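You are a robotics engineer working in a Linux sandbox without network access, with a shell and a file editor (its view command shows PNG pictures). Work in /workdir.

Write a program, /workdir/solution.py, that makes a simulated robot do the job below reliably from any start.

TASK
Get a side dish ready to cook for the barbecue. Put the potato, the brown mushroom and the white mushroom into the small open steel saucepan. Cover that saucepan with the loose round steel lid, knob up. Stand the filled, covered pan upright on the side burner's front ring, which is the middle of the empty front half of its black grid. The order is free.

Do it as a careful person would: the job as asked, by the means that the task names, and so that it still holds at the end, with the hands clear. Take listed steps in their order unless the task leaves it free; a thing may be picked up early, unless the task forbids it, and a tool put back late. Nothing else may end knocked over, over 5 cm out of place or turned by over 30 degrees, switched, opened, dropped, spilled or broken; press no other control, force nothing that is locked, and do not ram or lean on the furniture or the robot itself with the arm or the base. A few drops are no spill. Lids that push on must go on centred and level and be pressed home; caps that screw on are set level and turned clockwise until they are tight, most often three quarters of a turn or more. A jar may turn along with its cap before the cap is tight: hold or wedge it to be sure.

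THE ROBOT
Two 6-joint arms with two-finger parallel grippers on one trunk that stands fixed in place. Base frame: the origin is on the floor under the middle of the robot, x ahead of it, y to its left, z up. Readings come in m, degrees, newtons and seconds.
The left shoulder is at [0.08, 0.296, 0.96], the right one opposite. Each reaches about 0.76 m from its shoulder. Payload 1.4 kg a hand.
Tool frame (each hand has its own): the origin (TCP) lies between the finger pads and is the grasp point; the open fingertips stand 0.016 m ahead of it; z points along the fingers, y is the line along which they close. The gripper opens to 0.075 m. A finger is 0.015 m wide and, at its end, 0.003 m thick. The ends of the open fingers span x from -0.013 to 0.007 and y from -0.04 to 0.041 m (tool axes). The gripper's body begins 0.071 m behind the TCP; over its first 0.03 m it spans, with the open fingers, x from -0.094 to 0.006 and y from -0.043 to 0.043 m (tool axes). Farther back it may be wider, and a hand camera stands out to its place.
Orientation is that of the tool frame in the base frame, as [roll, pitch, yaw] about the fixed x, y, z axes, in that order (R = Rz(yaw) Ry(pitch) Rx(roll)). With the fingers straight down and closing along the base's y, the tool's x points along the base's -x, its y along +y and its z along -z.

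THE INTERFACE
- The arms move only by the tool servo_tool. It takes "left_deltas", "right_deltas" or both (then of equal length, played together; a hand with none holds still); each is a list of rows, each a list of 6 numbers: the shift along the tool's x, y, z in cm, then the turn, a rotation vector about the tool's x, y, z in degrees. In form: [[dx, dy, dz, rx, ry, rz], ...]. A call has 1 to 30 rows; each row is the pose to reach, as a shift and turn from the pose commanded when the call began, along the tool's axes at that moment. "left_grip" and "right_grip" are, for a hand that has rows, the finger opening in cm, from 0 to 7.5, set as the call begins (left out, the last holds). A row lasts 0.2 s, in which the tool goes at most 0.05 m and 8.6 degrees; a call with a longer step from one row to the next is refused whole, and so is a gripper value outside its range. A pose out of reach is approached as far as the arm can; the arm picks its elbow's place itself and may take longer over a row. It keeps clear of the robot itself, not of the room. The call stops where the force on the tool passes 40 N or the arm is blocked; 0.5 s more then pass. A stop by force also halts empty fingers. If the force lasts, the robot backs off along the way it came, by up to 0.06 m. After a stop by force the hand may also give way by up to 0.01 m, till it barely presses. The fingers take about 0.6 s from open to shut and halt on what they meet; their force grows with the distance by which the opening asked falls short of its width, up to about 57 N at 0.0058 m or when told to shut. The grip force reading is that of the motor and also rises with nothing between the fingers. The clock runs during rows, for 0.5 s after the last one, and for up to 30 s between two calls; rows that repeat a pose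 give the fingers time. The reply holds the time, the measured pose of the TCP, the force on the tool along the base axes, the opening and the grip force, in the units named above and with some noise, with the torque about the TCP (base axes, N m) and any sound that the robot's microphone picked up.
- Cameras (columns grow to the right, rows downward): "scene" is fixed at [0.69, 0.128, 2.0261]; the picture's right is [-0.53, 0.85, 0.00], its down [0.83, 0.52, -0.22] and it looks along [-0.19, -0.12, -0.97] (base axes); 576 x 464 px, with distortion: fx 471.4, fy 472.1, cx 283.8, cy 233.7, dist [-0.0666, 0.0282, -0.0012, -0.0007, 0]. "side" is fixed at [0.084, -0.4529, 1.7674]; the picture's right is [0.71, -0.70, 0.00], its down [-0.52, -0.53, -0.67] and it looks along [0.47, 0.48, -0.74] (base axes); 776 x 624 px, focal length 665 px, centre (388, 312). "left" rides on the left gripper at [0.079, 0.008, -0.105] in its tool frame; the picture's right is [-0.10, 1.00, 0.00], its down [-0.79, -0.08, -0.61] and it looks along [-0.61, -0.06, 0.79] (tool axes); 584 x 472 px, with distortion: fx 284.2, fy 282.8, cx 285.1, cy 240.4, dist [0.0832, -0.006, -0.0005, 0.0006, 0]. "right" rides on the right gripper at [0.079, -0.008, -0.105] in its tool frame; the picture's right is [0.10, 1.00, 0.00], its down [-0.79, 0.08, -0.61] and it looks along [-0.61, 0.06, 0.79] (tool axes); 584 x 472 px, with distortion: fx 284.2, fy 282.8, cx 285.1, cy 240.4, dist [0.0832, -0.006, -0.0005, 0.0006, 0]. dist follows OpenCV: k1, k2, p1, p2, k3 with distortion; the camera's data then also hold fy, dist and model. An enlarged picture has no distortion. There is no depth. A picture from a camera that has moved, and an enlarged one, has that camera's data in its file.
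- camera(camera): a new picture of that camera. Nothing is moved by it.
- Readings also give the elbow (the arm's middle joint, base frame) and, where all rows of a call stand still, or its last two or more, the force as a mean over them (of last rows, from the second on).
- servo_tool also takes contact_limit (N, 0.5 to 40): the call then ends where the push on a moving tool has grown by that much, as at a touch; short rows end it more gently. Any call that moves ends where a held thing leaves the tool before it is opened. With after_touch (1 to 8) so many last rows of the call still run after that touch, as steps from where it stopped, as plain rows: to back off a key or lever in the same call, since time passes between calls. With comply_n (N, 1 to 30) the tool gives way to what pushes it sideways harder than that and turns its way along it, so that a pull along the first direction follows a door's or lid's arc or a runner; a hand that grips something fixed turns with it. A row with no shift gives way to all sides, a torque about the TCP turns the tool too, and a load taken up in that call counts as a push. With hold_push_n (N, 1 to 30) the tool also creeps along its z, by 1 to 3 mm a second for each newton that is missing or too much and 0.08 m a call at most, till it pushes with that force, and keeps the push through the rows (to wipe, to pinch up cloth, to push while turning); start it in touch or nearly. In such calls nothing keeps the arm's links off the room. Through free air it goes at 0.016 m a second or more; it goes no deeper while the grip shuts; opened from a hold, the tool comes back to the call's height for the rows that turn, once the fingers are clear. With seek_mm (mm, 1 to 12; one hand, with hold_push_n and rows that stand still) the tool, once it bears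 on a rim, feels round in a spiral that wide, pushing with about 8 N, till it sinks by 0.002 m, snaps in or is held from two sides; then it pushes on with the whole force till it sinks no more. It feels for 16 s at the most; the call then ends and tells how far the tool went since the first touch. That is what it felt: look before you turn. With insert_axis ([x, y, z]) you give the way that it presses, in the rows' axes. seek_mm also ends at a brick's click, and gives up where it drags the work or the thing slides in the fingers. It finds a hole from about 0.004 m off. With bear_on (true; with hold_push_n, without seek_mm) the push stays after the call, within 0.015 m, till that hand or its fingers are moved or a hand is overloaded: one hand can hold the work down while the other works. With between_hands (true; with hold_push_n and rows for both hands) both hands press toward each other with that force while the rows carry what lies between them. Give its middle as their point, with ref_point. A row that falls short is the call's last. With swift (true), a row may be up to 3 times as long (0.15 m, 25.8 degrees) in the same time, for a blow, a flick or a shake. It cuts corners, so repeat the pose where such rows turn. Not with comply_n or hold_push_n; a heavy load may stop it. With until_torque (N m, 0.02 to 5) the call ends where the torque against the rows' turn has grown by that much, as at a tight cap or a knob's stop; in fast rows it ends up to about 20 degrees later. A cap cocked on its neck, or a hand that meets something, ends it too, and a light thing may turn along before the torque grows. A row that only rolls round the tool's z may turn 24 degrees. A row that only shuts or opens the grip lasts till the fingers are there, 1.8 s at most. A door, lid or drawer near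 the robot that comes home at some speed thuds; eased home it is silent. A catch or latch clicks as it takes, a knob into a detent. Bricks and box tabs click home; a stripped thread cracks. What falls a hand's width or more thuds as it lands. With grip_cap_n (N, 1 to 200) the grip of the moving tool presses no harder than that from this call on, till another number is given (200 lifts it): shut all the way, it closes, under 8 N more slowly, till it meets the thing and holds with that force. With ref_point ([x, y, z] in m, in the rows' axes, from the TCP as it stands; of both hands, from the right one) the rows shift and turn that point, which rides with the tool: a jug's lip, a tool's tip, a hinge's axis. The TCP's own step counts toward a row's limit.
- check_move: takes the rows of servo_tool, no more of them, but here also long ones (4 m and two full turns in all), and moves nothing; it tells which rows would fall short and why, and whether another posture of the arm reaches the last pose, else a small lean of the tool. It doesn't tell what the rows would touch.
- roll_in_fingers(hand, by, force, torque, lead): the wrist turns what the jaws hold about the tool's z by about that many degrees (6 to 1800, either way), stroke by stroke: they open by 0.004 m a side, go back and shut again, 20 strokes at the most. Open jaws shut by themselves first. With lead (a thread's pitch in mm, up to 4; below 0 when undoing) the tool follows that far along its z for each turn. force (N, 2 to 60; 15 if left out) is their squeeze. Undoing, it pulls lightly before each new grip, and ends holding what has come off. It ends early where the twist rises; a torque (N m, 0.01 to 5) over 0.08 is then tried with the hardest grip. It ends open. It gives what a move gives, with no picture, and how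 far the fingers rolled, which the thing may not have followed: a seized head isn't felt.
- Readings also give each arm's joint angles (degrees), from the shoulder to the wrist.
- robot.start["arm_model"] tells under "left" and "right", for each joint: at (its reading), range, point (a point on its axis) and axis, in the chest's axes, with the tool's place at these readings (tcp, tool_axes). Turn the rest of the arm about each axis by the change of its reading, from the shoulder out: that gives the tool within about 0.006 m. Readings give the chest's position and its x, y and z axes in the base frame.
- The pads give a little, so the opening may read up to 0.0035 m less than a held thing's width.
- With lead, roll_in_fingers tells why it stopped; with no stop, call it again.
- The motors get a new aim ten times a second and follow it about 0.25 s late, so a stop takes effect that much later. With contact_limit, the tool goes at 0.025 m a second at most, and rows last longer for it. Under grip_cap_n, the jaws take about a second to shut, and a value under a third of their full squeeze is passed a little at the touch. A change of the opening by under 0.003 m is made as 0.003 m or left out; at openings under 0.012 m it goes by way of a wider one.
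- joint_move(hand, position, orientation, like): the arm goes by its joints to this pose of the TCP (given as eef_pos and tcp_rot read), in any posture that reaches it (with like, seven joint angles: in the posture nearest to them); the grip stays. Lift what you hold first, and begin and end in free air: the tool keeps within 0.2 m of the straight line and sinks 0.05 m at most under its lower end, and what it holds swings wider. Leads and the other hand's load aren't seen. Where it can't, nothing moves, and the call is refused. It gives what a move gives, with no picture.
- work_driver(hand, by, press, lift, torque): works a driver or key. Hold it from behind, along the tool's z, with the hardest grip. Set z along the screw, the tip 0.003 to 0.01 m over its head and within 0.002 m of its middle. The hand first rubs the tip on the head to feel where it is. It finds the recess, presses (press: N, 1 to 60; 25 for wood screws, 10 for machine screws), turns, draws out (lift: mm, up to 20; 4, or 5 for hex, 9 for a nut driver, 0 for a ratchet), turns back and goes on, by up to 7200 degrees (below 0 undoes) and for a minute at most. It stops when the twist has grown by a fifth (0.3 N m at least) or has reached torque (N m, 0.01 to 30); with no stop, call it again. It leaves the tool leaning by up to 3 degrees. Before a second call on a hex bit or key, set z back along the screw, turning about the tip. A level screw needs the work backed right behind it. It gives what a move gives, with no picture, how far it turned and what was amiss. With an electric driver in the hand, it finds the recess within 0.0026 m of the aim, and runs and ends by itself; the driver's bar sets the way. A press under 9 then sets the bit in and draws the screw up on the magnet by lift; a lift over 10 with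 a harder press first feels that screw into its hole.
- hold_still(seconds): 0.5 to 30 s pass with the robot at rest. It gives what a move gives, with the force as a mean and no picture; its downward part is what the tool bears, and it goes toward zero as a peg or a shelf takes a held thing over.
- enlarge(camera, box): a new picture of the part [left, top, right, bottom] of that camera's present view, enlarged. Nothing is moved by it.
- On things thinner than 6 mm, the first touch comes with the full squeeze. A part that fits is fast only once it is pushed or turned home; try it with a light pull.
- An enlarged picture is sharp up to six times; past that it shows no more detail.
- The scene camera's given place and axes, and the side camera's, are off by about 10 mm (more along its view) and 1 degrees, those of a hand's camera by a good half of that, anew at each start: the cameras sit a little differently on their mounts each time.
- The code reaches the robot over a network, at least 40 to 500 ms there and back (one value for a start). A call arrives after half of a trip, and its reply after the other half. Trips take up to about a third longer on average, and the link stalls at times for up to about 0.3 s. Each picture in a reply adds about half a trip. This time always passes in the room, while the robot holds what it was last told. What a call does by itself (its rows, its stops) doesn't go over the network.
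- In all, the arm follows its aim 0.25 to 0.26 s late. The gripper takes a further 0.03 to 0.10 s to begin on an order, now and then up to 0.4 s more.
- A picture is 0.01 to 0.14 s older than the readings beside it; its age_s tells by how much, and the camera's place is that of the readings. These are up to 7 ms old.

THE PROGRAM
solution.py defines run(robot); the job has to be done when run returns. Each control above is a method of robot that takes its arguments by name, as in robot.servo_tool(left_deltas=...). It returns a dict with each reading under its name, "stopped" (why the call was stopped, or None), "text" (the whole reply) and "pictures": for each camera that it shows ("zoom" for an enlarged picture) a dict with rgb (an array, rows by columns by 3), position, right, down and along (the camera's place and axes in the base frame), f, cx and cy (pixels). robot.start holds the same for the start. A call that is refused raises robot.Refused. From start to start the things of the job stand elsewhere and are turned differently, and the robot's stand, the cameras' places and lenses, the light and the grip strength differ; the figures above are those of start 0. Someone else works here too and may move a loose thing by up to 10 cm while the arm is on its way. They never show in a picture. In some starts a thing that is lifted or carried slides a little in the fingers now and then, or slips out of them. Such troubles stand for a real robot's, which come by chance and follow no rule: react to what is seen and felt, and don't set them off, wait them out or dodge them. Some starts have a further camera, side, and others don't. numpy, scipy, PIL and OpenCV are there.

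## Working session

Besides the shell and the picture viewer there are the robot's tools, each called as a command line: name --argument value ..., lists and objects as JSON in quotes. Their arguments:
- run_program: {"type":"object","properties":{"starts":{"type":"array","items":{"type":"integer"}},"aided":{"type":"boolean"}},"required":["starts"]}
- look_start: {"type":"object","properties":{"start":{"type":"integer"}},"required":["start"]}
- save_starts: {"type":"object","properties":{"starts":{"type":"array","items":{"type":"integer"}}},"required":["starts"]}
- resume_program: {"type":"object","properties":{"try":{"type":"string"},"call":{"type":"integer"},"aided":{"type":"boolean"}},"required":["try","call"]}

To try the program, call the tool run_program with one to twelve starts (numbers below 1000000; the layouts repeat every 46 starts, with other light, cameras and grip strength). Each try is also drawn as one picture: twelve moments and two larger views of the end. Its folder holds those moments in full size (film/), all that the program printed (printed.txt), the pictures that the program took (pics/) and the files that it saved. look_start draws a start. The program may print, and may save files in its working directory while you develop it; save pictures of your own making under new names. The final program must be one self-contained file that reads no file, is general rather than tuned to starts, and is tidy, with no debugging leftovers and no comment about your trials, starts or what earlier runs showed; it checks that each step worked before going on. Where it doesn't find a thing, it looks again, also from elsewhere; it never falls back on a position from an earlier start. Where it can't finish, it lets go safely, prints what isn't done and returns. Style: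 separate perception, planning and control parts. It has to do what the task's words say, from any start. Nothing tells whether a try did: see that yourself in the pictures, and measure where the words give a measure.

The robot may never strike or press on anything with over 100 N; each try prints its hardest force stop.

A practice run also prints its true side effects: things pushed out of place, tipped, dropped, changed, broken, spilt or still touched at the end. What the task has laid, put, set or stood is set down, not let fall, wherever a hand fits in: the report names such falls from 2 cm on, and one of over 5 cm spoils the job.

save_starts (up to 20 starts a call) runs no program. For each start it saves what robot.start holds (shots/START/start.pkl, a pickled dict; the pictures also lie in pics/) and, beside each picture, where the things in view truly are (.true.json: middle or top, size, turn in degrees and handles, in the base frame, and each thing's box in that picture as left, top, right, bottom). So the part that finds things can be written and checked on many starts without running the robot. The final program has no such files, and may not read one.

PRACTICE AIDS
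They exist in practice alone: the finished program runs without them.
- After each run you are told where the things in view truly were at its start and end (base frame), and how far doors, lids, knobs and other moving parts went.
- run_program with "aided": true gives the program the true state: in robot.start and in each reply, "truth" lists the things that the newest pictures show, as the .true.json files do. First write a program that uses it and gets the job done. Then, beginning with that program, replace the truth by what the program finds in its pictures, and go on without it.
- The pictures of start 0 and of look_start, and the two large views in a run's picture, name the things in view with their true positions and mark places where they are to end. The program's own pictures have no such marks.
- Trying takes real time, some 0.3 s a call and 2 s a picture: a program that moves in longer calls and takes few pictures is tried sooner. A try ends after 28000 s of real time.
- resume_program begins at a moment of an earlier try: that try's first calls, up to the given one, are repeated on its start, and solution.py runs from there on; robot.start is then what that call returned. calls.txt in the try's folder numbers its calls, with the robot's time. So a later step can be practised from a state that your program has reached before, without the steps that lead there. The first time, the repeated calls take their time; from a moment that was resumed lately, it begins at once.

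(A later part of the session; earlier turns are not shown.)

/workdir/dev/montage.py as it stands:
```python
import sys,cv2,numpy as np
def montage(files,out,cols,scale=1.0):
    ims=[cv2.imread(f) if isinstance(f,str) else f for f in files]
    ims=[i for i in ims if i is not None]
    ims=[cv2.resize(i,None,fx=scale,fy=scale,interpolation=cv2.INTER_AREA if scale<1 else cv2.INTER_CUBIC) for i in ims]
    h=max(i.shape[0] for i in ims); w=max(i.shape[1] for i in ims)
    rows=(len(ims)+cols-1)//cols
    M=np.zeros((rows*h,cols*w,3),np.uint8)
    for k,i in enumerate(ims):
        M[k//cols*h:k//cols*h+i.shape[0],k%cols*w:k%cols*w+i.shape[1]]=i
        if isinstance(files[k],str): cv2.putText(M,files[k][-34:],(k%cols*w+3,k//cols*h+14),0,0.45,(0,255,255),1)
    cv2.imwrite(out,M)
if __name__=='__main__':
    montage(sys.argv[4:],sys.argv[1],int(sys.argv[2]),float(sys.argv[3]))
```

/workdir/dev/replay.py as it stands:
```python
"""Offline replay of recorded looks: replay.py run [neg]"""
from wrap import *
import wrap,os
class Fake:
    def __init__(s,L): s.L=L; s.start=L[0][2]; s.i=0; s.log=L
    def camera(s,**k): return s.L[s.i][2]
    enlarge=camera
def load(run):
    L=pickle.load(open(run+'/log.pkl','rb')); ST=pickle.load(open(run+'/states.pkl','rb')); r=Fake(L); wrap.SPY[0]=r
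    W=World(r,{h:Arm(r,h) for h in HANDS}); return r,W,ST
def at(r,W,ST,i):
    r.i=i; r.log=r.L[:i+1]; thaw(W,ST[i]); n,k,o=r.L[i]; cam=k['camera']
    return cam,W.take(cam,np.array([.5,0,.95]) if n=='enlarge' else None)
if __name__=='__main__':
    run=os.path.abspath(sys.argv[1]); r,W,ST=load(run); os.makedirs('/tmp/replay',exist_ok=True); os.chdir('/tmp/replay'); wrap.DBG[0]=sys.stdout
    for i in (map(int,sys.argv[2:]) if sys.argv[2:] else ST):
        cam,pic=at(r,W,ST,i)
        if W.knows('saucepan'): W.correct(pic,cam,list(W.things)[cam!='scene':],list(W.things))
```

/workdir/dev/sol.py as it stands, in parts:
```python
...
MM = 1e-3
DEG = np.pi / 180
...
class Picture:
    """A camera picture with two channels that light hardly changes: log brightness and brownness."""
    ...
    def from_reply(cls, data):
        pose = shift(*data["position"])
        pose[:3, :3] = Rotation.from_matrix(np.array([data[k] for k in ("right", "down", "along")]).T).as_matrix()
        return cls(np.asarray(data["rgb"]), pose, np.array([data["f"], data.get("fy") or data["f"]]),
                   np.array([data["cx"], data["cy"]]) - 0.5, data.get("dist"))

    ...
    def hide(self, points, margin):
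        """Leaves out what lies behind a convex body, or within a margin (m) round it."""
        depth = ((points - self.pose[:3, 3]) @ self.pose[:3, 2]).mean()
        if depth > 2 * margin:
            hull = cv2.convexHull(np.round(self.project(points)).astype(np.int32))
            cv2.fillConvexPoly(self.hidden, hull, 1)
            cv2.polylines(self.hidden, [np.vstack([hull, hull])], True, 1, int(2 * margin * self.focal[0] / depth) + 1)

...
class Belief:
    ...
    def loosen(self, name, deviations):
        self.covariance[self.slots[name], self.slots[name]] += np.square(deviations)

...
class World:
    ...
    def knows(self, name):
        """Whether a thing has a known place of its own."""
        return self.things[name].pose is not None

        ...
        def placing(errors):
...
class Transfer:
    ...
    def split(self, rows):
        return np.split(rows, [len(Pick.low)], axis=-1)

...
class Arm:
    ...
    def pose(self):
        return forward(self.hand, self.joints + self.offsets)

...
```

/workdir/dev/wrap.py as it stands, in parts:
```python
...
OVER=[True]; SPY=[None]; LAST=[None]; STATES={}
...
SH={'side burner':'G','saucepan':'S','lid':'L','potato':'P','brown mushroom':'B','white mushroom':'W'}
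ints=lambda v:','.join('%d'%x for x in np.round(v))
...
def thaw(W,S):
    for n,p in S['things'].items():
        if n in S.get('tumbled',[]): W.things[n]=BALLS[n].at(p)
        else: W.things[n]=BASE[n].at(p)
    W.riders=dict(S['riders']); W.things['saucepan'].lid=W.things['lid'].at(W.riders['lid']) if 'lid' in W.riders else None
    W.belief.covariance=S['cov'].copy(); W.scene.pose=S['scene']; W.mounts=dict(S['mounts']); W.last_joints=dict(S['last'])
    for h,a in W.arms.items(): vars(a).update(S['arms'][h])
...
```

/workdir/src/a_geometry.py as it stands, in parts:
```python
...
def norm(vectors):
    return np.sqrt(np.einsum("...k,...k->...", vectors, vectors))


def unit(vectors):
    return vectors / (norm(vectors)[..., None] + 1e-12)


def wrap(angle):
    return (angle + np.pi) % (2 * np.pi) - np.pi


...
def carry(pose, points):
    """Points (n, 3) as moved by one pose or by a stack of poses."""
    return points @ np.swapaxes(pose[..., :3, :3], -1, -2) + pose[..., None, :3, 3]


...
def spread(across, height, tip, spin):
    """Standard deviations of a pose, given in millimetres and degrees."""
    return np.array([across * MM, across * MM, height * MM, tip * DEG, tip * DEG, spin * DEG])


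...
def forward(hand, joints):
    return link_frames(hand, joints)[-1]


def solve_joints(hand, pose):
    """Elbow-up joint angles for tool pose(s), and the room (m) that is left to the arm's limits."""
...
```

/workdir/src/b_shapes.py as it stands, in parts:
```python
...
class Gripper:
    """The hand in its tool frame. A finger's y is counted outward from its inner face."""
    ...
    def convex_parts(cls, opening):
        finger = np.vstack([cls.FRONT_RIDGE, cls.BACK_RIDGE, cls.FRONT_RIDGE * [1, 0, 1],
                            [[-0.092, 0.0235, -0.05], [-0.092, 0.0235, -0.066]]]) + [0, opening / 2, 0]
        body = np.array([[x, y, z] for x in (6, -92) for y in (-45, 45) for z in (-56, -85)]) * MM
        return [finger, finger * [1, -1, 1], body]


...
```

View /workdir/runs/054_start26/film.png

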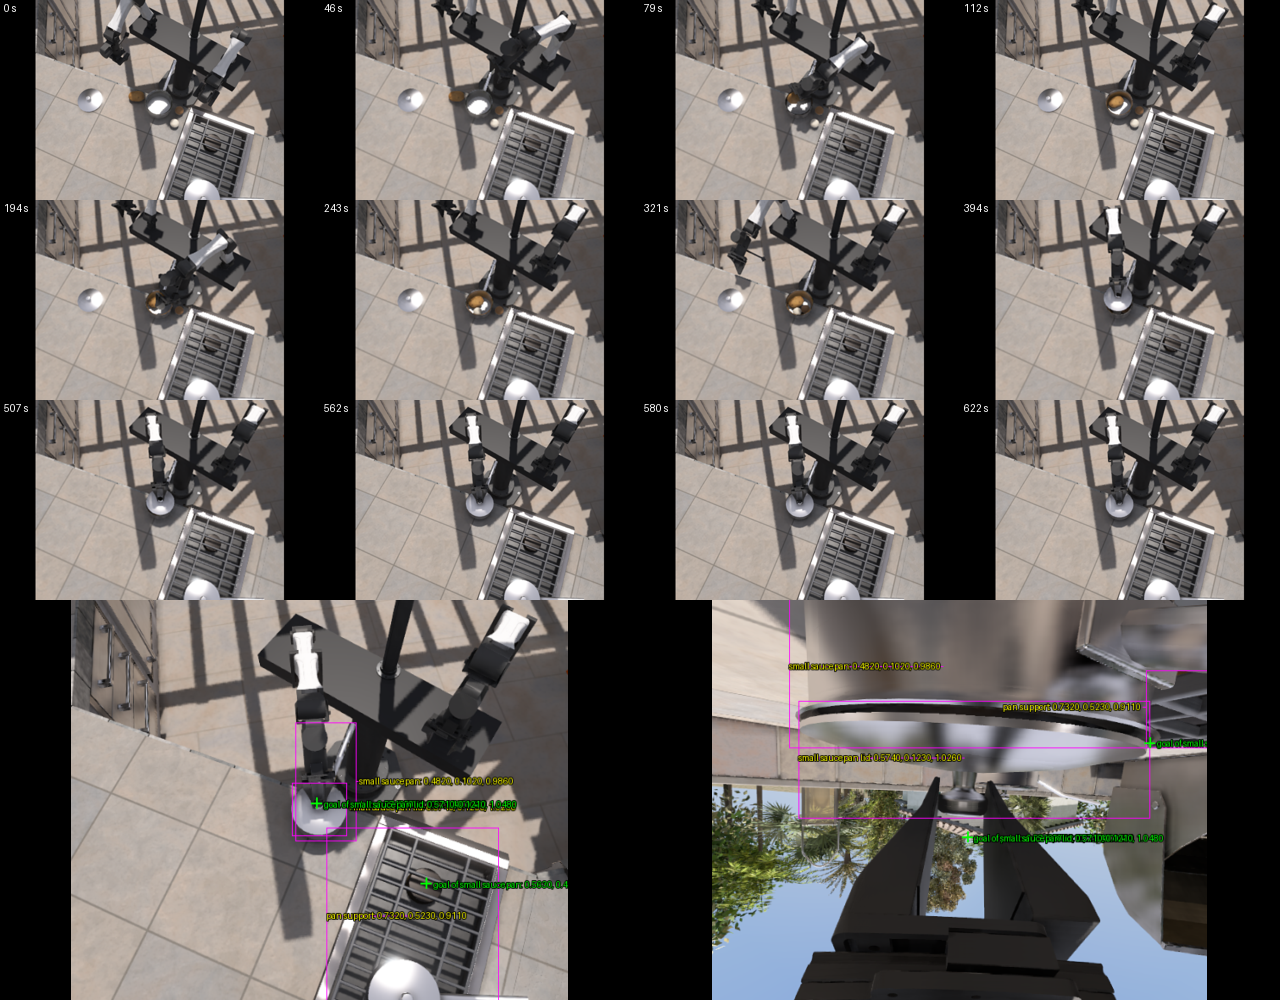

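```bash
cd /workdir && cat dev/near.py; cat > dev/calls.py <<'E'
import sys,pickle; sys.path.insert(0,'/workdir/dev')
from wrap import *
run,h,a,b=sys.argv[1],sys.argv[2],int(sys.argv[3]),int(sys.argv[4])
L=pickle.load(open('/workdir/runs/%s/log.pkl'%run,'rb')); ST=pickle.load(open('/workdir/runs/%s/states.pkl'%run,'rb'))
for c in range(a,b+1):
    n,k,o=L[c]
    if c in ST: A=ST[c]['arms'][h]; print(c,'   cmd',ints(A['command']/DEG),'bias',ints(A['bias']/DEG),'off',ints(A['offsets']/DEG),'cmd-tcp',ints((forward(h,A['command'])[:3,3]-A['reading'][:3,3])/MM),'room %.1f'%(solve_joints(h,forward(h,A['command']))[1]/MM))
    if h+'_eef_pos' in o:
        d=k.get(h+'_deltas'); print(c,n[:5],len(d) if d else '',np.round(d[-1],1) if d else '',ints(np.array(o[h+'_eef_pos'])/MM),ints(o[h+'_tcp_rot']),'q',ints(o[h+'_joint angles']),'F',ints(o[h+'_ft_force']),'w%.1f'%(o[h+'_gripper_width']/MM),o[h+'_grip_force'],(o['stopped'] or '')[:50])
E
python3 dev/calls.py 054_start26 right 180 206; python3 dev/near.py 054_start26 187 193 196 202
```

```text
"""near.py run call...: modelled gaps of the hand at a look."""
from replay import *
run=os.path.abspath(sys.argv[1]); r,W,ST=load(run)
for i in map(int,sys.argv[2:]):
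    thaw(W,ST[i]); h=r.L[i][1]['camera']; a=W.arms[h]
    F=Gripper.finger_points(round(a.opening,3)); B,R=Gripper.body_balls(); A,AR=arm_balls(h,a.joints+a.offsets)
    sets=dict(finger=(carry(a.pose,F),0*F[:,0]),body=(carry(a.pose,B),R),arm=(A,AR))
    if a.load: P=carry(W[a.load].pose,W[a.load].hull); sets['load']=(P,0*P[:,0])
    print(i,h,'tcp rel pan',ints(W['saucepan'].to_local(a.pose[:3,3])/MM),'tilt %.0f'%(180-lean(a.pose)/DEG),'yincl %.0f'%(np.arcsin(a.pose[2,1])/DEG),'open',a.opening,'joints',ints(a.joints/DEG),'off',ints(a.offsets/DEG*10))
    for t in W.standing():
        for k,(P,R) in sets.items():
            d=t.distance(P)-R; j=np.argmin(d)
            if d[j]<.02: print('   ',t.name,k,'%.1f'%(d[j]/MM),'tool',ints(carry(inverse(a.pose),P[j][None])[0]/MM),'local',ints(t.to_local(P[j])/MM))
180 servo 28 [  2.7  27.7 -28.2 -50.9  -3.6 -29.6] 560,97,1072 175,59,-150 q 39,51,0,28,42,92,4 F 0,-2,-2 w27.3 50.9 
181    cmd 39,51,27,39,-2,4 bias 0,1,0,0,0,0 off 2,-1,1,-3,0,0 cmd-tcp 4,6,13 room 3.6
182    cmd 39,51,27,39,-2,4 bias 0,1,0,0,0,0 off 1,-1,2,-2,0,-1 cmd-tcp 4,6,13 room 3.6
183 servo 7 [-1.   0.4  0.5 -1.1 -4.8  0.5] 570,107,1062 173,63,-151 q 39,48,0,38,30,91,4 F -2,-2,-4 w27.3 50.8 
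184 servo 3 [-0.9  0.5 -0.7 -0.8 -1.1 -0.1] 565,109,1071 172,64,-151 q 39,47,0,39,30,91,4 F 13,10,4 w27.3 50.7 
185 servo 3 [-0.4  0.1 -0.2 -0.  -0.4 -0. ] 564,109,1077 172,64,-151 q 39,47,0,38,30,91,4 F -3,-2,-5 w27.3 50.9 
186    cmd 39,45,39,28,-1,4 bias 0,-1,0,0,0,0 off 2,-1,1,-2,0,-1 cmd-tcp -1,3,31 room 12.1
187    cmd 39,45,39,28,-1,4 bias 0,-1,0,0,0,0 off 1,-1,1,-2,0,-1 cmd-tcp -1,3,31 room 12.1
188 servo 6 [ 1.9 -0.3  1.   0.1  4.2  0.4] 564,109,1075 172,62,-151 q 39,50,0,32,36,90,4 F -10,-8,-7 w27.3 50.2 
189 servo 3 [ 1.3 -0.3  0.8  0.4  1.7  0.3] 565,111,1056 172,60,-150 q 39,53,0,29,38,90,5 F -9,-7,-6 w27.3 51.1 
190 servo 3 [ 0.  -0.2  0.   0.2 -0.2  0.3] 566,110,1052 172,60,-151 q 39,52,0,31,37,90,5 F -2,0,-3 w27.3 50.8 
191 servo 3 [-0.2 -0.1 -0.1  0.1 -0.3 -0.2] 566,110,1053 172,60,-151 q 39,52,0,31,37,90,5 F -2,-2,-4 w27.3 50.9 
192    cmd 39,51,31,34,0,5 bias 0,0,1,-1,0,0 off 2,-1,2,-2,0,-1 cmd-tcp 4,1,20 room 6.1
193    cmd 39,51,31,34,0,5 bias 0,0,1,-1,0,0 off 2,-1,2,-3,0,-1 cmd-tcp 4,1,20 room 6.1
194 servo 5 [ 1.3 -0.4  0.7  1.   3.3  0.7] 568,108,1040 173,57,-151 q 39,59,0,20,45,91,5 F 2,3,1 w27.3 51.0 
195    cmd 38,59,17,44,-1,6 bias 0,0,1,-1,0,0 off 2,-1,2,-3,0,-1 cmd-tcp 5,1,18 room 0.2
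196    cmd 38,59,17,44,-1,6 bias 0,0,1,-1,0,0 off 2,-1,2,-3,0,-1 cmd-tcp 5,1,18 room 0.2
197 servo 4 [ 0.9 -0.1  0.6  0.1  1.2 -0.2] 568,108,1036 173,57,-151 q 39,59,0,19,45,91,5 F 1,0,0 w27.0 50.6 
198 servo 3 [ 2.7 -0.4  1.2  0.5  4.3 -0. ] 570,108,1032 173,56,-151 q 39,60,0,18,45,91,5 F 0,0,1 w27.0 50.9 
199 servo 3 [ 2.1 -0.3  0.8  0.3  3.6  0. ] 571,109,1032 173,57,-151 q 39,60,0,19,44,91,5 F -4,-2,3 w27.0 50.0 
200 servo 3 [ 2.7 -0.3  1.   0.3  4.8  0.1] 570,108,1031 174,56,-150 q 39,60,0,18,45,91,5 F 0,1,6 w27.0 50.2 
201    cmd 38,66,16,53,-1,6 bias 0,5,-11,7,0,0 off 2,-1,1,-3,0,-1 cmd-tcp -10,-14,-63 room 0.1
202    cmd 38,66,16,53,-1,6 bias 0,5,-11,7,0,0 off 2,-1,1,-3,0,-1 cmd-tcp -10,-14,-63 room 0.1
203 servo 3 [ 2.8 -0.3  1.1  1.   4.9  0.3] 570,110,1044 173,58,-150 q 39,59,0,18,45,91,5 F -6,-4,-1 w27.0 50.2 stopped in row 3 (right hand): the arm was blocked
204 joint   571,110,1073 172,62,-152 q 39,58,0,16,44,91,5 F -3,-2,0 w27.0 49.7 
205 hold_   569,110,1056 173,59,-151 q 39,59,0,16,45,91,5 F -3,-2,-1 w27.0 49.8 
206 servo 6 [-1.4 -0.1 -1.4  0.  -1.2  0.6] 568,107,1050 173,58,-151 q 39,60,0,16,46,91,5 F 2,2,-3 w27.0 50.3 Traceback (most recent call last):
  File "/workdir/dev/near.py", line 3, in <module>
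    run=os.path.abspath(sys.argv[1]); r,W,ST=load(run)
                                             ~~~~^^^^^
  File "/workdir/dev/replay.py", line 9, in load
    L=pickle.load(open(run+'/log.pkl','rb')); ST=pickle.load(open(run+'/states.pkl','rb')); r=Fake(L); wrap.SPY[0]=r
                  ~~~~^^^^^^^^^^^^^^^^^^^^^
FileNotFoundError: [Errno 2] No such file or directory: '/workdir/054_start26/log.pkl'
```

```bash
cd /workdir && python3 dev/calls.py 054_start26 right 235 266 | cut -c1-190;  python3 dev/near.py runs/054_start26 192 201 242
```

```text
235 servo 3 [ 4.8 -0.2  2.   0.4  8.5  0.5] 572,114,1034 177,58,-144 q 38,60,0,19,43,88,1 F 0,0,1 w26.8 48.8 stopped in row 3 (right hand): the arm was blocked
236 joint   571,114,1035 177,58,-144 q 38,60,0,20,43,88,1 F -4,-4,-3 w26.8 48.9 
237 hold_   571,114,1035 177,58,-144 q 38,60,0,20,43,88,1 F -2,-2,-3 w26.8 48.4 
238 servo 9 [-0.4 -0.1 -1.   0.8  0.6  0.4] 570,109,1060 177,60,-144 q 38,59,0,16,45,89,1 F -4,-2,0 w26.8 48.8 
239    cmd 39,59,16,44,1,1 bias 0,0,0,0,0,0 off 2,-1,2,-3,0,-2 cmd-tcp 1,2,1 room 0.1
240    cmd 39,59,16,44,1,1 bias 0,0,0,0,0,0 off 2,-1,3,-4,0,-2 cmd-tcp 1,2,1 room 0.1
241 servo 21 [ 0.8 -0.2 -1.2  0.3  3.1  0.1] 557,95,1032 178,53,-144 q 38,60,0,16,52,90,1 F -10,-8,-2 w26.8 48.1 
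242    cmd 38,58,16,49,1,1 bias 0,0,0,0,0,0 off 2,-1,3,-3,0,-2 cmd-tcp 3,6,29 room 0.1
243    cmd 38,58,16,49,1,1 bias 0,0,0,0,0,0 off 2,-1,3,-3,0,-2 cmd-tcp 3,6,29 room 0.1
244 servo 15 [-3.4  0.5 -0.6 -0.9 -6.9  0.1] 563,104,1032 176,55,-145 q 38,60,0,16,49,89,2 F -10,-8,-4 w26.8 48.3 
245 servo 3 [-4.2  0.4 -2.  -0.4 -6.6 -0.2] 568,111,1099 174,65,-146 q 38,58,0,12,45,88,2 F 2,1,-6 w26.8 47.7 
246 servo 3 [ 1.5 -0.   0.4  0.1  2.5 -0.1] 562,107,1031 176,55,-145 q 39,62,0,12,50,89,2 F 4,3,4 w26.8 48.0 
247 servo 3 [-3.7  0.1 -1.7 -0.1 -5.7 -0.2] 565,111,1138 174,70,-147 q 39,56,0,11,43,89,2 F 0,0,-4 w26.8 48.3 
248    cmd 39,51,17,37,1,2 bias 0,-6,3,-6,0,0 off 2,-1,3,-3,-1,-2 cmd-tcp 0,1,26 room 0.2
249    cmd 39,51,17,37,1,2 bias 0,-6,3,-6,0,0 off 2,-1,3,-3,-1,-2 cmd-tcp 0,1,26 room 0.2
250 servo 28 [ 4.1 -0.4  1.4  0.3  6.1  0. ] 564,110,1052 176,58,-144 q 39,59,0,16,47,89,1 F -4,-3,-6 w26.8 48.8 
251 servo 3 [ 1.2 -0.3  0.4  0.3  2.   0.3] 564,108,1045 176,57,-144 q 39,60,0,15,48,89,2 F 0,0,-5 w26.8 48.0 
252 servo 3 [ 1.8 -0.2  0.7  0.1  2.8  0.2] 565,105,1031 177,55,-144 q 38,62,0,14,49,89,1 F -2,0,-1 w26.8 49.5 
253 servo 14 [ 5.  -0.   2.3  0.1  7.2 -0.1] 566,108,1028 177,56,-144 q 38,61,0,17,47,89,1 F -18,-14,-2 w26.8 48.4 
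254 hold_   566,108,1028 177,56,-144 q 38,61,0,17,47,89,1 F -18,-15,-2 w26.8 48.2 
255 servo 11 [-2.1  0.2 -1.5 -0.2 -2.8  0.1] 566,108,1031 177,56,-144 q 38,61,0,16,47,89,1 F -10,-10,-3 w26.8 48.8 
256    cmd 38,59,16,47,1,2 bias 0,0,0,0,0,0 off 2,-1,2,-4,-1,-2 cmd-tcp 0,-2,28 room 0.1
257    cmd 38,59,16,47,1,2 bias 0,0,0,0,0,0 off 2,-1,2,-4,0,-2 cmd-tcp 0,-2,28 room 0.1
258 servo 24 [ 0.3 -0.   0.1  0.1  0.6 -0. ] 566,109,1032 177,56,-144 q 39,61,0,15,47,89,1 F -6,-6,4 w26.8 48.2 stopped in row 7 (right hand): the arm was blocked
259 joint   566,109,1024 177,55,-144 q 38,62,0,16,47,89,1 F -8,-6,-2 w26.8 49.2 
260 hold_   566,109,1030 177,56,-144 q 38,62,0,14,48,89,1 F -2,-3,1 w26.8 48.4 
261    cmd 39,60,16,45,1,1 bias 0,0,0,0,0,0 off 2,-1,2,-4,0,-2 cmd-tcp 3,3,21 room 0.1
262    cmd 39,60,16,45,1,1 bias 0,0,0,0,0,0 off 2,-1,2,-4,0,-2 cmd-tcp 3,3,21 room 0.1
263 servo 26 [ 0.1 -0.1 -0.8 -0.1  1.2  0.2] 568,109,1035 177,57,-144 q 38,62,0,14,47,88,1 F -5,-4,4 w26.8 48.9 stopped in row 7 (right hand): the arm was blocked
264 joint   566,109,1024 177,55,-143 q 38,62,0,16,48,88,1 F -10,-8,0 w26.8 48.2 
265 hold_   567,109,1029 177,56,-143 q 38,62,0,15,47,88,1 F -5,-5,3 w26.8 48.3 
266    cmd 38,61,16,46,2,1 bias 0,0,0,0,0,0 off 2,-1,2,-4,0,-2 cmd-tcp 3,2,9 room 0.1
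192 right tcp rel pan 6,2,139 tilt 62 yincl 3 open 0.0273 joints 39,52,31,37,0,5 off 15,-10,15,-25,-2,-12
    saucepan load 14.7 tool 65,-8,-42 local 66,33,101
201 right tcp rel pan 2,1,119 tilt 59 yincl 3 open 0.027 joints 39,60,18,45,-1,5 off 17,-10,15,-28,-1,-12
    saucepan finger 18.5 tool 7,-16,16 local -14,12,104
    saucepan load -3.6 tool 44,26,1 local 32,-17,82
    brown mushroom load 14.6 tool 17,25,45 local 14,-1,35
    white mushroom load 14.2 tool 10,-2,53 local 1,5,36
242 right tcp rel pan 16,9,113 tilt 54 yincl -1 open 0.0268 joints 38,60,15,52,0,1 off 20,-6,27,-35,-2,-18
    saucepan finger 11.8 tool 6,17,16 local 16,-9,98
    saucepan load -14.1 tool -12,16,84 local -44,-38,71
    potato load 20.0 tool 27,-2,24 local 9,2,46
    brown mushroom load 8.0 tool 12,23,48 local 3,-16,26
    white mushroom load 9.0 tool -13,-10,86 local 19,-7,25
```

```bash
cd /workdir && cat > dev/bias.py <<'E'
import sys,pickle,glob; sys.path.insert(0,'/workdir/dev')
from wrap import *
import collections
R=collections.defaultdict(list)
for d in sys.argv[1:]:
    ST=pickle.load(open(d+'/states.pkl','rb')); low={}
    for c,S in sorted(ST.items()):
        for h,a in S['arms'].items():
            if np.any(a['bias']):
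                v=forward(h,a['command'])[:3,3]-forward(h,a['command']-a['bias'])[:3,3]; R[a['load']].append(v/MM)
            k=SH.get(a['load'],'-'); low[k]=min(low.get(k,999),a['posture'][3])
    print(d[-8:],'lowest elbow',{k:round(v) for k,v in low.items()})
for k,v in R.items():
    v=np.array(v); print(k,len(v),'z pct',np.percentile(v[:,2],[0,2,10,50,90,98,100]).round(),'xy',np.percentile(norm(v[:,:2]),[50,90,98,100]).round())
E
python3 dev/bias.py runs/049_* runs/054_start{2,6,11,13,25,32,34}; for a in "11 150 186" "13 147 172" ; do set -- $a; echo "== $1"; awk -v a=$2 -v b=$3 '$1>=a && $1<=b' runs/054_start$1/dbg.txt | grep -v -E "way |cand" | cut -c1-170; done
```

```text
9_start1 lowest elbow {'-': 34, 'P': 49, 'W': 31, 'B': 33, 'L': 37, 'S': 37}
_start22 lowest elbow {'-': 36, 'P': 34, 'B': 33, 'W': 35, 'L': 44, 'S': 111}
_start23 lowest elbow {'-': 26, 'P': 15, 'B': 36, 'W': 33, 'L': 36, 'S': 101}
_start35 lowest elbow {'-': 32, 'P': 32, 'B': 31, 'W': 35, 'L': 36, 'S': 109}
4_start2 lowest elbow {'-': 34, 'P': 31, 'B': 34, 'W': 35, 'L': 55, 'S': 120}
4_start6 lowest elbow {'-': 32, 'P': 41, 'B': 32, 'W': 32, 'L': 54, 'S': 125}
_start11 lowest elbow {'-': 37, 'P': 33, 'B': 35, 'W': 59, 'L': 40, 'S': 108}
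_start13 lowest elbow {'-': 31, 'P': 35, 'B': 34, 'W': 32, 'L': 35, 'S': 94}
_start25 lowest elbow {'-': 36, 'P': 34, 'B': 33, 'W': 32, 'L': 38, 'S': 80}
_start32 lowest elbow {'-': 35, 'P': 61, 'B': 34, 'W': 33, 'L': 52, 'S': 38}
_start34 lowest elbow {'-': 31, 'P': 30, 'W': 33, 'B': 34, 'L': 30, 'S': 109}
None 275 z pct [-11.  -8.  -6.  -4.  -0.   2.  11.] xy [2. 3. 4. 4.]
potato 96 z pct [-30. -18.  -8.  -5.   4.   7.   8.] xy [ 2.  3.  7. 10.]
white mushroom 65 z pct [-12. -11.  -8.  -5.   4.   6.   8.] xy [2. 3. 5. 8.]
brown mushroom 74 z pct [-9. -9. -8. -5.  5.  8. 10.] xy [2. 3. 4. 5.]
lid 143 z pct [-15. -13.  -9.  -2.   7.   8.   9.] xy [ 2.  4.  7. 10.]
saucepan 60 z pct [-45. -21. -12.  -2.   2.   7.  13.] xy [ 3.  5.  9. 12.]
== 11
150   look s S63/91(0,-1,0) W82/48(0,0,0) 
150 SURVEY est  pan 588,-72,920 y-167 | L 116,-282,-1 | P 14,-4,29 | B -8,38,52 | W 39,134,26 | ring 4,369,28
150 SURVEY true pan 602,-64,920 y-167 | M -36,18,24 top62 t48 | M 35,129,22 top44 t0 | P 20,-17,30 top57 t0 | L 112,-284,19 top39 t0 | ring -3,361,28
150 PLAN l W MushroomIntoPan 14
150   row -13,49,-6 0,7 [ 0.62  0.05  0.22 -0.04 -0.    0.05  6.14 -0.05  0.04  0.02  0.09]
151   fingers (np.float64(0.07139999999999999),) -> 0.0711
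153   look l S44/46(-2,-8,0) W80/48(-1,-8,-1) 
154   look s G76/52(0,0,0) S66/69(0,0,0) W80/48(0,0,0) 
154   replan 13.3
156   settle 1,-3,-3,0,0,0 -> 0,-1,1,0,0,0
157   look l S24/30(0,0,0) W72/48(0,0,0) ABSENT ['S']
157   look l W73/48(0,-2,-1) 
158   look s G71/44(0,0,0) S68/69(0,0,0) W92/48(0,0,0) 
158   replan 13.3
160   settle -1,2,-1,0,1,0 -> 0,1,0,0,0,0
161   look l S45/19(1,1,-3) W85/48(1,0,-2) 
163   settle 2,3,0,0,0,0 -> 0,2,-1,0,0,0
164   look l S51/13(2,2,-1) W82/48(1,2,-1) 
165   settle 2,3,-2,0,0,0 -> 1,0,-2,0,0,0
166   fingers (np.float64(0.0559),) -> 0.0559
167   fingers (np.float64(0.0514),) -> 0.0509
168   fingers (0.0487,) -> 0.0483
171   fingers (0.0548,) -> 0.0551
172   fingers (0.050300000000000004,) -> 0.0502
173   fingers (0.048,) -> 0.0475
174   look l S57/18(1,2,1) W75/24(1,0,0) 
174   replan 11.8
177 Trouble: the white mushroom has slipped out.
177 RECOVER
180 LETGO W fall 97
181   fingers (np.float64(0.07139999999999999),) -> 0.0711
184   look s G86/160(0,0,0) S63/104(1,0,0) L58/86(0,0,0) 
185   look s S67/91(1,2,0) 
185 SURVEY est  pan 589,-69,920 y-166 | L 115,-284,-1 | P 13,-5,29 | B -9,36,52 | W -53,14,29 | ring 2,367,28
185 SURVEY true pan 602,-65,920 y-167 | M -39,16,25 top62 t49 | M -2,38,29 top69 t129 | P 20,-16,30 top57 t0 | L 112,-283,19 top39 t0 | ring -3,362,28
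185 PLAN r L OnPan 1
185   row -7,53,0 -2,4 [ 0.7  -0.    0.03  6.25  0.    0.04]
186   fingers (np.float64(0.0504),) -> 0.0509
== 13
147   look s G70/8(0,0,0) S81/87(0,0,0) 
147 SURVEY est  pan 536,-60,921 y-167 | L 230,-262,-1 | P -8,15,29 | B 35,-15,45 | W -8,-35,50 | ring 3,361,27
147 SURVEY true pan 532,-64,920 y-167 | M 36,-13,24 top58 t48 | M -3,-42,25 top66 t57 | P -7,18,30 top57 t0 | L 232,-263,19 top39 t0 | ring -4,361,28
147 PLAN r L OnPan 16
147   row -7,60,19 0,8 [0.35 0.09 0.04 6.18 0.   0.02]
147 SLIDE 12,72,-90,0 0.1
148   fingers (0.025,) -> 0.0248
150   look r L44/60(2,-5,-1) 
151   look s L80/85(0,0,-2) 
151   replan 0.1
154   settle 1,-2,-7,0,0,0 -> -1,1,0,0,0,0
155   look r L44/58(1,7,-5) 
156   look s L84/72(0,0,-1) 
156   replan 0.1
159   settle 0,4,-3,0,0,0 -> -1,0,1,0,0,0
160   look r L42/56(1,4,0) 
162   settle 1,1,2,0,0,0 -> -1,0,0,0,0,0
163   look r L38/52(0,1,0) 
163   settle -1,1,0,0,0,0 -> -1,1,0,0,0,0
164   fingers (0, 10.0) -> 0.0
164 Trouble: the fingers did not close on the lid.
164 RECOVER
166   fingers (0.025,) -> 0.025
171   look s G91/160(0,0,0) S75/104(-1,-1,0) L80/85(1,0,0) 
172   look s G70/8(0,0,0) S81/87(1,1,0) 
172 SURVEY est  pan 536,-61,921 y-167 | L 233,-263,-1 | P -8,14,29 | B 34,-16,45 | W -9,-36,50 | ring 2,361,27
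172 SURVEY true pan 532,-64,920 y-167 | M 36,-13,24 top58 t48 | M -3,-42,25 top66 t57 | P -7,18,30 top57 t0 | L 233,-263,19 top39 t0 | ring -4,361,28
172 PLAN r L OnPan 22
172   row -8,61,21 0,8 [ 0.28 -0.08  0.09 -6.28  0.02  0.13]
172 SLIDE -36,72,90,1 0.1
```

```bash
cd /workdir && python3 dev/calls.py 054_start11 left 165 182 | cut -c1-190; python3 - <<'E'
import pickle
L=pickle.load(open('/workdir/runs/054_start11/log.pkl','rb'))
for c in range(173,183):
    o=L[c][2]; print(c,[ (t['centre']) for t in o.get('truth',[]) if t['name']=='mushroom'], [l for l in o['text'].split('\n') if 'sound' in l.lower() or 'heard' in l.lower() or 'thud' in l.lower()])
E
python3 dev/montage.py /tmp/m1.png 4 0.6 runs/054_start11/look_{164,174,184,185}.jpg runs/054_start13/look_{150,155,160,163}.jpg
```

```text
165 servo 3 [ 0.   0.3  0.2 -0.1  0.   0.4] 628,62,964 -174,51,174 q 24,45,0,59,26,99,12 F -4,2,0 w71.1 0.0 
166 servo 1 [ 0.  0.  0.  0. -0.  0.] 629,62,962 -174,51,174 q 24,45,0,59,26,99,12 F -7,4,-2 w55.9 0.1 
167 servo 1 [ 0.  0.  0.  0. -0.  0.] 629,62,963 -174,51,174 q 24,45,0,59,26,99,12 F 0,-1,1 w50.9 0.0 
168 servo 1 [ 0.  0.  0.  0. -0.  0.] 629,62,963 -174,51,174 q 24,45,0,59,26,99,12 F -4,1,-1 w48.3 1.1 
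169 hold_   629,62,963 -174,51,174 q 24,45,0,59,26,99,12 F -4,2,-1 w48.3 1.2 
170 hold_   629,62,963 -174,51,174 q 24,45,0,59,26,99,12 F -4,2,0 w48.3 1.1 
171 servo 1 [ 0.  0.  0.  0. -0.  0.] 629,62,963 -174,51,174 q 24,45,0,59,26,99,12 F -4,2,-1 w55.1 0.1 
172 servo 1 [ 0.  0.  0.  0. -0.  0.] 629,62,963 -174,51,174 q 24,45,0,59,26,99,12 F -4,1,1 w50.2 0.0 
173 servo 1 [ 0.  0.  0.  0. -0.  0.] 629,62,963 -174,51,174 q 24,45,0,59,26,99,12 F -4,0,-1 w47.5 2.3 
174    cmd -24,46,58,26,9,-11 bias 0,1,-1,0,0,0 off 0,1,0,2,-1,-1 cmd-tcp 1,2,-6 room 38.8
175 servo 15 [ -3.1 -14.  -11.9   9.3  -1.8  -0.5] 537,-53,1063 -165,52,175 q 38,39,0,47,41,102,20 F 1,-1,1 w47.1 0.1 
176 hold_   537,-53,1062 -165,52,175 q 38,39,0,47,41,102,20 F -1,1,-3 w47.1 0.2 
177 hold_   537,-53,1062 -165,52,175 q 38,39,0,47,41,102,20 F -1,1,-2 w47.1 0.1 
178 hold_   537,-53,1063 -165,52,175 q 38,39,0,47,41,102,20 F 0,1,0 w47.1 0.0 
179 hold_   537,-54,1063 -165,52,175 q 38,39,0,47,41,102,20 F -2,1,0 w47.1 0.0 
180 hold_   537,-54,1063 -165,52,175 q 38,39,0,47,41,102,20 F -1,1,-1 w47.1 0.0 
181 servo 1 [-0.  0.  0.  0.  0. -0.] 537,-54,1060 -165,52,175 q 38,39,0,48,40,102,20 F 4,-3,2 w71.1 0.0 
182 servo 30 [ 13.   25.6 -33.8 -19.4  20.9  -5.6] 283,303,1121 178,31,179 q 0,-20,0,90,79,91,-1 F 0,0,2 w71.1 0.0 
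173 [[0.566, -0.046, 0.944], [0.637, 0.065, 0.942]] []
174 [[0.566, -0.046, 0.944], [0.637, 0.065, 0.942]] []
175 [[0.563, -0.049, 0.945], [0.6, -0.027, 0.949]] []
176 [[0.563, -0.049, 0.945], [0.6, -0.027, 0.949]] []
177 [[0.563, -0.049, 0.945], [0.6, -0.027, 0.949]] []
178 [[0.563, -0.049, 0.945], [0.6, -0.027, 0.949]] []
179 [[0.563, -0.049, 0.945], [0.6, -0.027, 0.949]] []
180 [[0.563, -0.049, 0.945], [0.6, -0.027, 0.949]] []
181 [[0.563, -0.049, 0.945], [0.6, -0.027, 0.949]] []
182 [[0.563, -0.049, 0.945], [0.6, -0.027, 0.949]] []
```

View /tmp/m1.png

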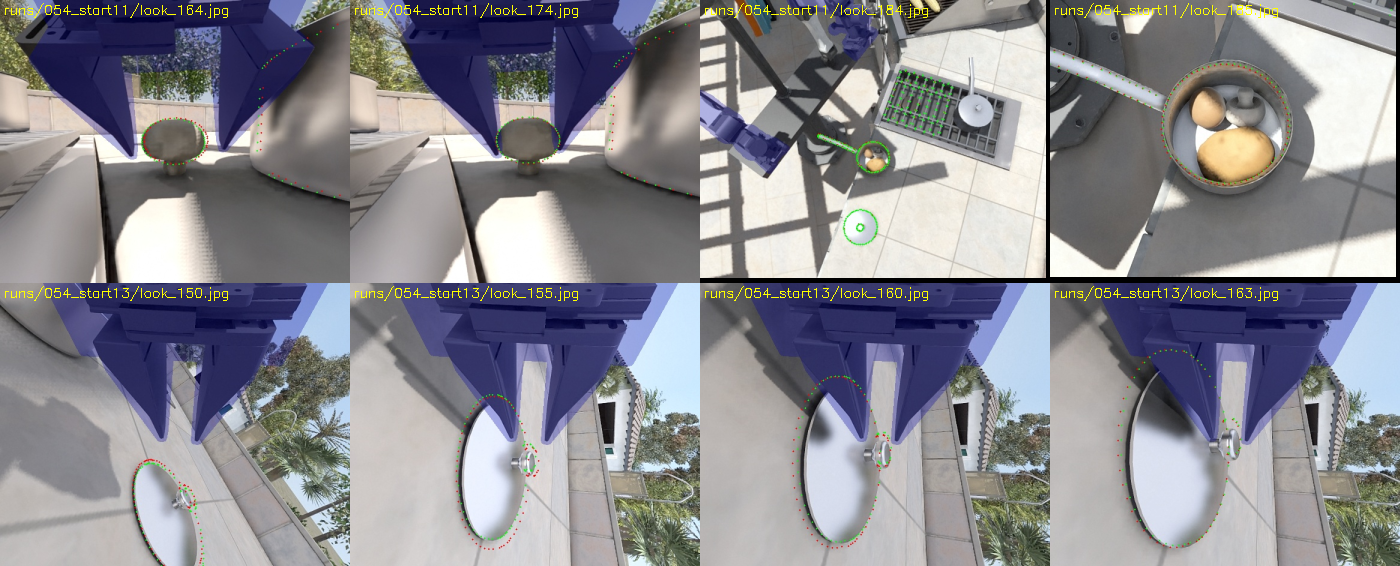

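```bash
cd /workdir && cat dev/replay.py; cat > /tmp/a.py <<'E'
import sys; sys.path.insert(0,'/workdir/dev')
from replay import *
import os; os.chdir('/tmp')
r,W,ST=load('/workdir/runs/054_start13')
for i in (150,155,160,163):
  for extra in (0,1):
    thaw(W,ST[i]); r.i=i
    pic=Picture.from_reply(r.L[i][2]['pictures']['right']); pic.pose=W.eye('right'); a=W.arms['right']
    for part in Gripper.convex_parts(a.opening): pic.hide(carry(a.pose,part),2*MM)
    W.belief.loosen('right',W.JOINT_PLAY*(1.3 if i<156 else .5))
    if extra: W.belief.loosen('lid',spread(15,5,1,1))
    fit,slots=W.fit(pic,'right',['lid'],[]); f=wrap.LAST[0][0]
    d=f.placing(fit.parameters)[0][:3,3]-f.placing(0*fit.parameters)[0][:3,3]
    print(i,extra,'support %.2f score %.1f'%(fit.support[0],fit.score),'cam shift',ints(d/MM),'joints',(fit.parameters[:6]/DEG).round(1),'lid',ints(fit.parameters[6:9]/MM),'sd',(np.sqrt(np.diag(W.belief.of(['lid'])))[:3]/MM).round(1))
    cv2.imwrite('/tmp/f_%d_%d.jpg'%(i,extra),wrap.LAST[0][2][::-1,::-1][130:472,150:400])
print(W.mounts['right'])
E
python3 /tmp/a.py; python3 dev/montage.py /tmp/m1.png 4 1.4 /tmp/f_150_0.jpg /tmp/f_155_0.jpg /tmp/f_160_0.jpg /tmp/f_163_0.jpg /tmp/f_150_1.jpg /tmp/f_155_1.jpg /tmp/f_160_1.jpg /tmp/f_163_1.jpg
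```

```text
"""Offline replay of recorded looks: replay.py run [neg]"""
from wrap import *
import wrap,os
class Fake:
    def __init__(s,L): s.L=L; s.start=L[0][2]; s.i=0; s.log=L
    def camera(s,**k): return s.L[s.i][2]
    enlarge=camera
def load(run):
    L=pickle.load(open(run+'/log.pkl','rb')); ST=pickle.load(open(run+'/states.pkl','rb')); r=Fake(L); wrap.SPY[0]=r
    W=World(r,{h:Arm(r,h) for h in HANDS}); return r,W,ST
def at(r,W,ST,i):
    r.i=i; r.log=r.L[:i+1]; thaw(W,ST[i]); n,k,o=r.L[i]; cam=k['camera']
    return cam,W.take(cam,np.array([.5,0,.95]) if n=='enlarge' else None)
if __name__=='__main__':
    run=os.path.abspath(sys.argv[1]); r,W,ST=load(run); os.makedirs('/tmp/replay',exist_ok=True); os.chdir('/tmp/replay'); wrap.DBG[0]=sys.stdout
    for i in (map(int,sys.argv[2:]) if sys.argv[2:] else ST):
        cam,pic=at(r,W,ST,i)
        if W.knows('saucepan'): W.correct(pic,cam,list(W.things)[cam!='scene':],list(W.things))
150 0 support 0.45 score 25.5 cam shift -2,-5,-2 joints [ 0.1 -0.4  0.4 -0.1  0.5  0.9] lid 0,0,0 sd [2.5 3.5 0.5]
150 1 support 0.88 score 55.3 cam shift 4,-10,14 joints [-0.1 -0.4 -0.2 -0.5 -0.1 -0.1] lid 16,3,-1 sd [15.2 15.4  5. ]
155 0 support 0.44 score 23.7 cam shift 3,3,7 joints [-0.6 -0.5  0.6 -0.8 -0.   0.2] lid 1,0,0 sd [2.2 3.4 0.5]
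155 1 support 0.83 score 46.2 cam shift 4,-5,18 joints [-0.1 -0.5  0.3 -0.7 -0.1 -0.6] lid 14,7,-2 sd [15.2 15.4  5. ]
160 0 support 0.42 score 21.3 cam shift -1,2,3 joints [-0.4 -0.1  0.2 -0.3  0.2  0. ] lid 0,0,0 sd [2.2 3.4 0.5]
160 1 support 0.87 score 47.5 cam shift -1,-5,13 joints [-0.  -0.2  0.3 -0.3 -0.1 -0.5] lid 11,6,-2 sd [15.2 15.4  5. ]
163 0 support 0.38 score 19.6 cam shift -1,0,1 joints [-0.1  0.   0.1 -0.2  0.1  0.1] lid 0,0,0 sd [2.2 3.4 0.5]
163 1 support 0.81 score 42.7 cam shift 0,-6,9 joints [ 0.  -0.2  0.2 -0.2 -0.1 -0.3] lid 10,2,-2 sd [15.2 15.4  5. ]
(array([[ 0.1 , -0.79, -0.61,  0.08],
       [ 1.  ,  0.07,  0.06, -0.01],
       [-0.  , -0.61,  0.79, -0.1 ],
       [ 0.  ,  0.  ,  0.  ,  1.  ]]), np.float64(0.9771865480201638))
```

View /tmp/m1.png

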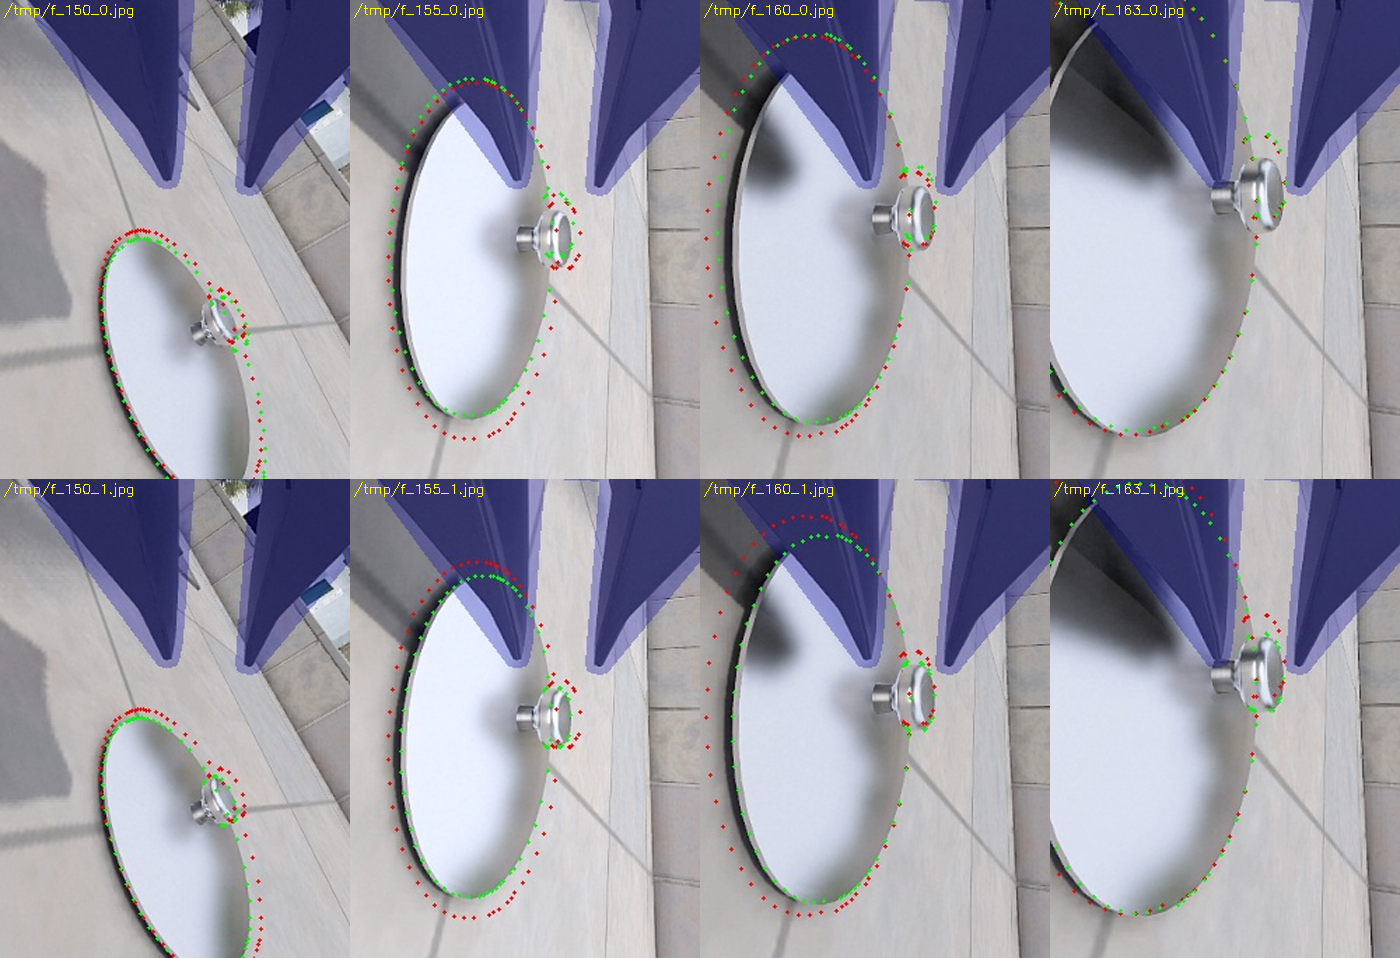

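```bash
cd /workdir && cat > dev/radial.py <<'E'
import sys; sys.path.insert(0,'/workdir/dev')
from replay import *
wrap.OVER[0]=False
for d in sys.argv[1:]:
    r,W,ST=load(os.path.abspath(d)); truth=None; out=[]
    for i,(n,k,o) in enumerate(r.L):
        for t in o.get('truth') or []:
            if t['name']=='small saucepan lid': truth=np.array([*t['centre'][:2],t['foot_top_z'][0]])
        if i not in ST or k.get('camera') not in HANDS: continue
        h=k['camera']; thaw(W,ST[i]); a=W.arms[h]
        if not W.knows('lid') or a.load or norm(a.pose[:3,3]-W['lid'].position)>.075 or truth[2]>.93: continue
        pic=Picture.from_reply(o['pictures'][h]); pic.pose=W.eye(h)
        for part in Gripper.convex_parts(a.opening): pic.hide(carry(a.pose,part),2*MM)
        W.belief.loosen(h,W.JOINT_PLAY); W.belief.loosen('lid',spread(15,5,1,1))
        fit,slots=W.fit(pic,h,['lid'],[]); f=wrap.LAST[0][0]
        knob=lambda P:carry(P,np.array([[0,0,.034]]))[0]
        rel=knob(W.mounts[h][0]@f.placing(fit.parameters)[0])   # knob in tool frame
        ray=unit((truth-ARM_BASE[h])*[1,1,0]); B=np.array([ray,np.cross(UP,ray),UP])
        tk=truth+[0,0,.034]
        out.append('%d s%.2f r%.2f q3 %d: true-read %s true-est %s lid est-true %s off %s'%(i,fit.support[0],norm((truth-ARM_BASE[h])[:2]),a.posture[3],ints(B@(tk-carry(a.reading,rel[None])[0])/MM),ints(B@(tk-carry(a.pose,rel[None])[0])/MM),ints(B@(W['lid'].position-truth)/MM),ints(a.offsets/DEG*10)))
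    for l in out[::2]: print(d[-7:],l)
E
python3 dev/radial.py runs/049_* runs/054_*
```

```text
_start1 163 s0.80 r0.48 q3 104: true-read -3,-1,0 true-est -1,-3,0 lid est-true 0,1,0 off 1,1,-8,16,-3,15
start22 165 s0.80 r0.73 q3 73: true-read -2,-1,0 true-est -5,-10,1 lid est-true 7,7,0 off 7,8,-11,2,1,-6
start22 186 s0.86 r0.63 q3 53: true-read 0,-2,2 true-est -4,-7,2 lid est-true 5,5,-1 off 6,8,-12,1,-1,-5
start23 209 s0.78 r0.75 q3 60: true-read -9,-2,16 true-est -16,-10,0 lid est-true 15,8,0 off -4,-1,-6,-19,35,-25
start23 233 s0.89 r0.64 q3 54: true-read -5,-3,13 true-est -14,-8,0 lid est-true 14,6,0 off -2,-1,-6,-22,28,-26
start35 163 s0.91 r0.72 q3 75: true-read -2,-5,-2 true-est 2,5,0 lid est-true -2,-7,0 off -12,-4,6,10,13,27
start35 188 s0.80 r0.64 q3 51: true-read -4,-4,-1 true-est 3,4,-1 lid est-true -3,-7,0 off -14,-5,6,8,15,27
start11 196 s0.84 r0.66 q3 63: true-read -1,5,-18 true-est 9,3,0 lid est-true -8,-4,0 off 8,13,-13,43,-22,4
start13 160 s0.88 r0.70 q3 85: true-read -11,-4,13 true-est -15,-10,4 lid est-true 3,4,0 off 7,3,-9,-16,-6,53
start13 185 s0.93 r0.71 q3 73: true-read -8,0,16 true-est -6,-1,1 lid est-true 5,3,0 off 9,-10,10,-14,-25,50
start13 212 s0.91 r0.63 q3 56: true-read -3,3,10 true-est -6,-2,0 lid est-true 6,4,-1 off 5,-12,12,-19,-14,50
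_start2 172 s0.88 r0.61 q3 59: true-read 0,0,-4 true-est 1,0,0 lid est-true -1,-2,0 off 6,2,-3,8,-24,17
start25 192 s0.82 r0.71 q3 68: true-read -2,4,-3 true-est -5,2,0 lid est-true 6,1,0 off 2,12,-21,15,-3,-6
start25 214 s0.84 r0.63 q3 67: true-read -2,1,-2 true-est -4,-1,0 lid est-true 5,0,0 off 4,13,-21,15,-4,-7
start26 152 s0.98 r0.70 q3 80: true-read -11,-1,15 true-est -10,-19,0 lid est-true 9,16,0 off 13,-11,13,-27,6,-12
start26 175 s0.64 r0.63 q3 67: true-read -7,5,13 true-est -12,-11,0 lid est-true 10,15,-1 off 12,-14,13,-29,6,-2
start32 154 s0.83 r0.46 q3 118: true-read -4,1,2 true-est 2,-3,-1 lid est-true -4,1,0 off 6,-12,2,15,0,-13
start34 202 s0.84 r0.71 q3 74: true-read -6,1,7 true-est -8,-7,0 lid est-true 8,8,0 off 3,-3,1,-10,8,-2
start34 226 s0.80 r0.63 q3 60: true-read -5,-3,8 true-est -8,-6,0 lid est-true 8,6,0 off 0,-4,-1,-9,10,-1
_start6 171 s0.76 r0.62 q3 62: true-read -1,-1,-7 true-est 11,3,-1 lid est-true -12,-6,0 off -12,-1,2,32,25,-34
```

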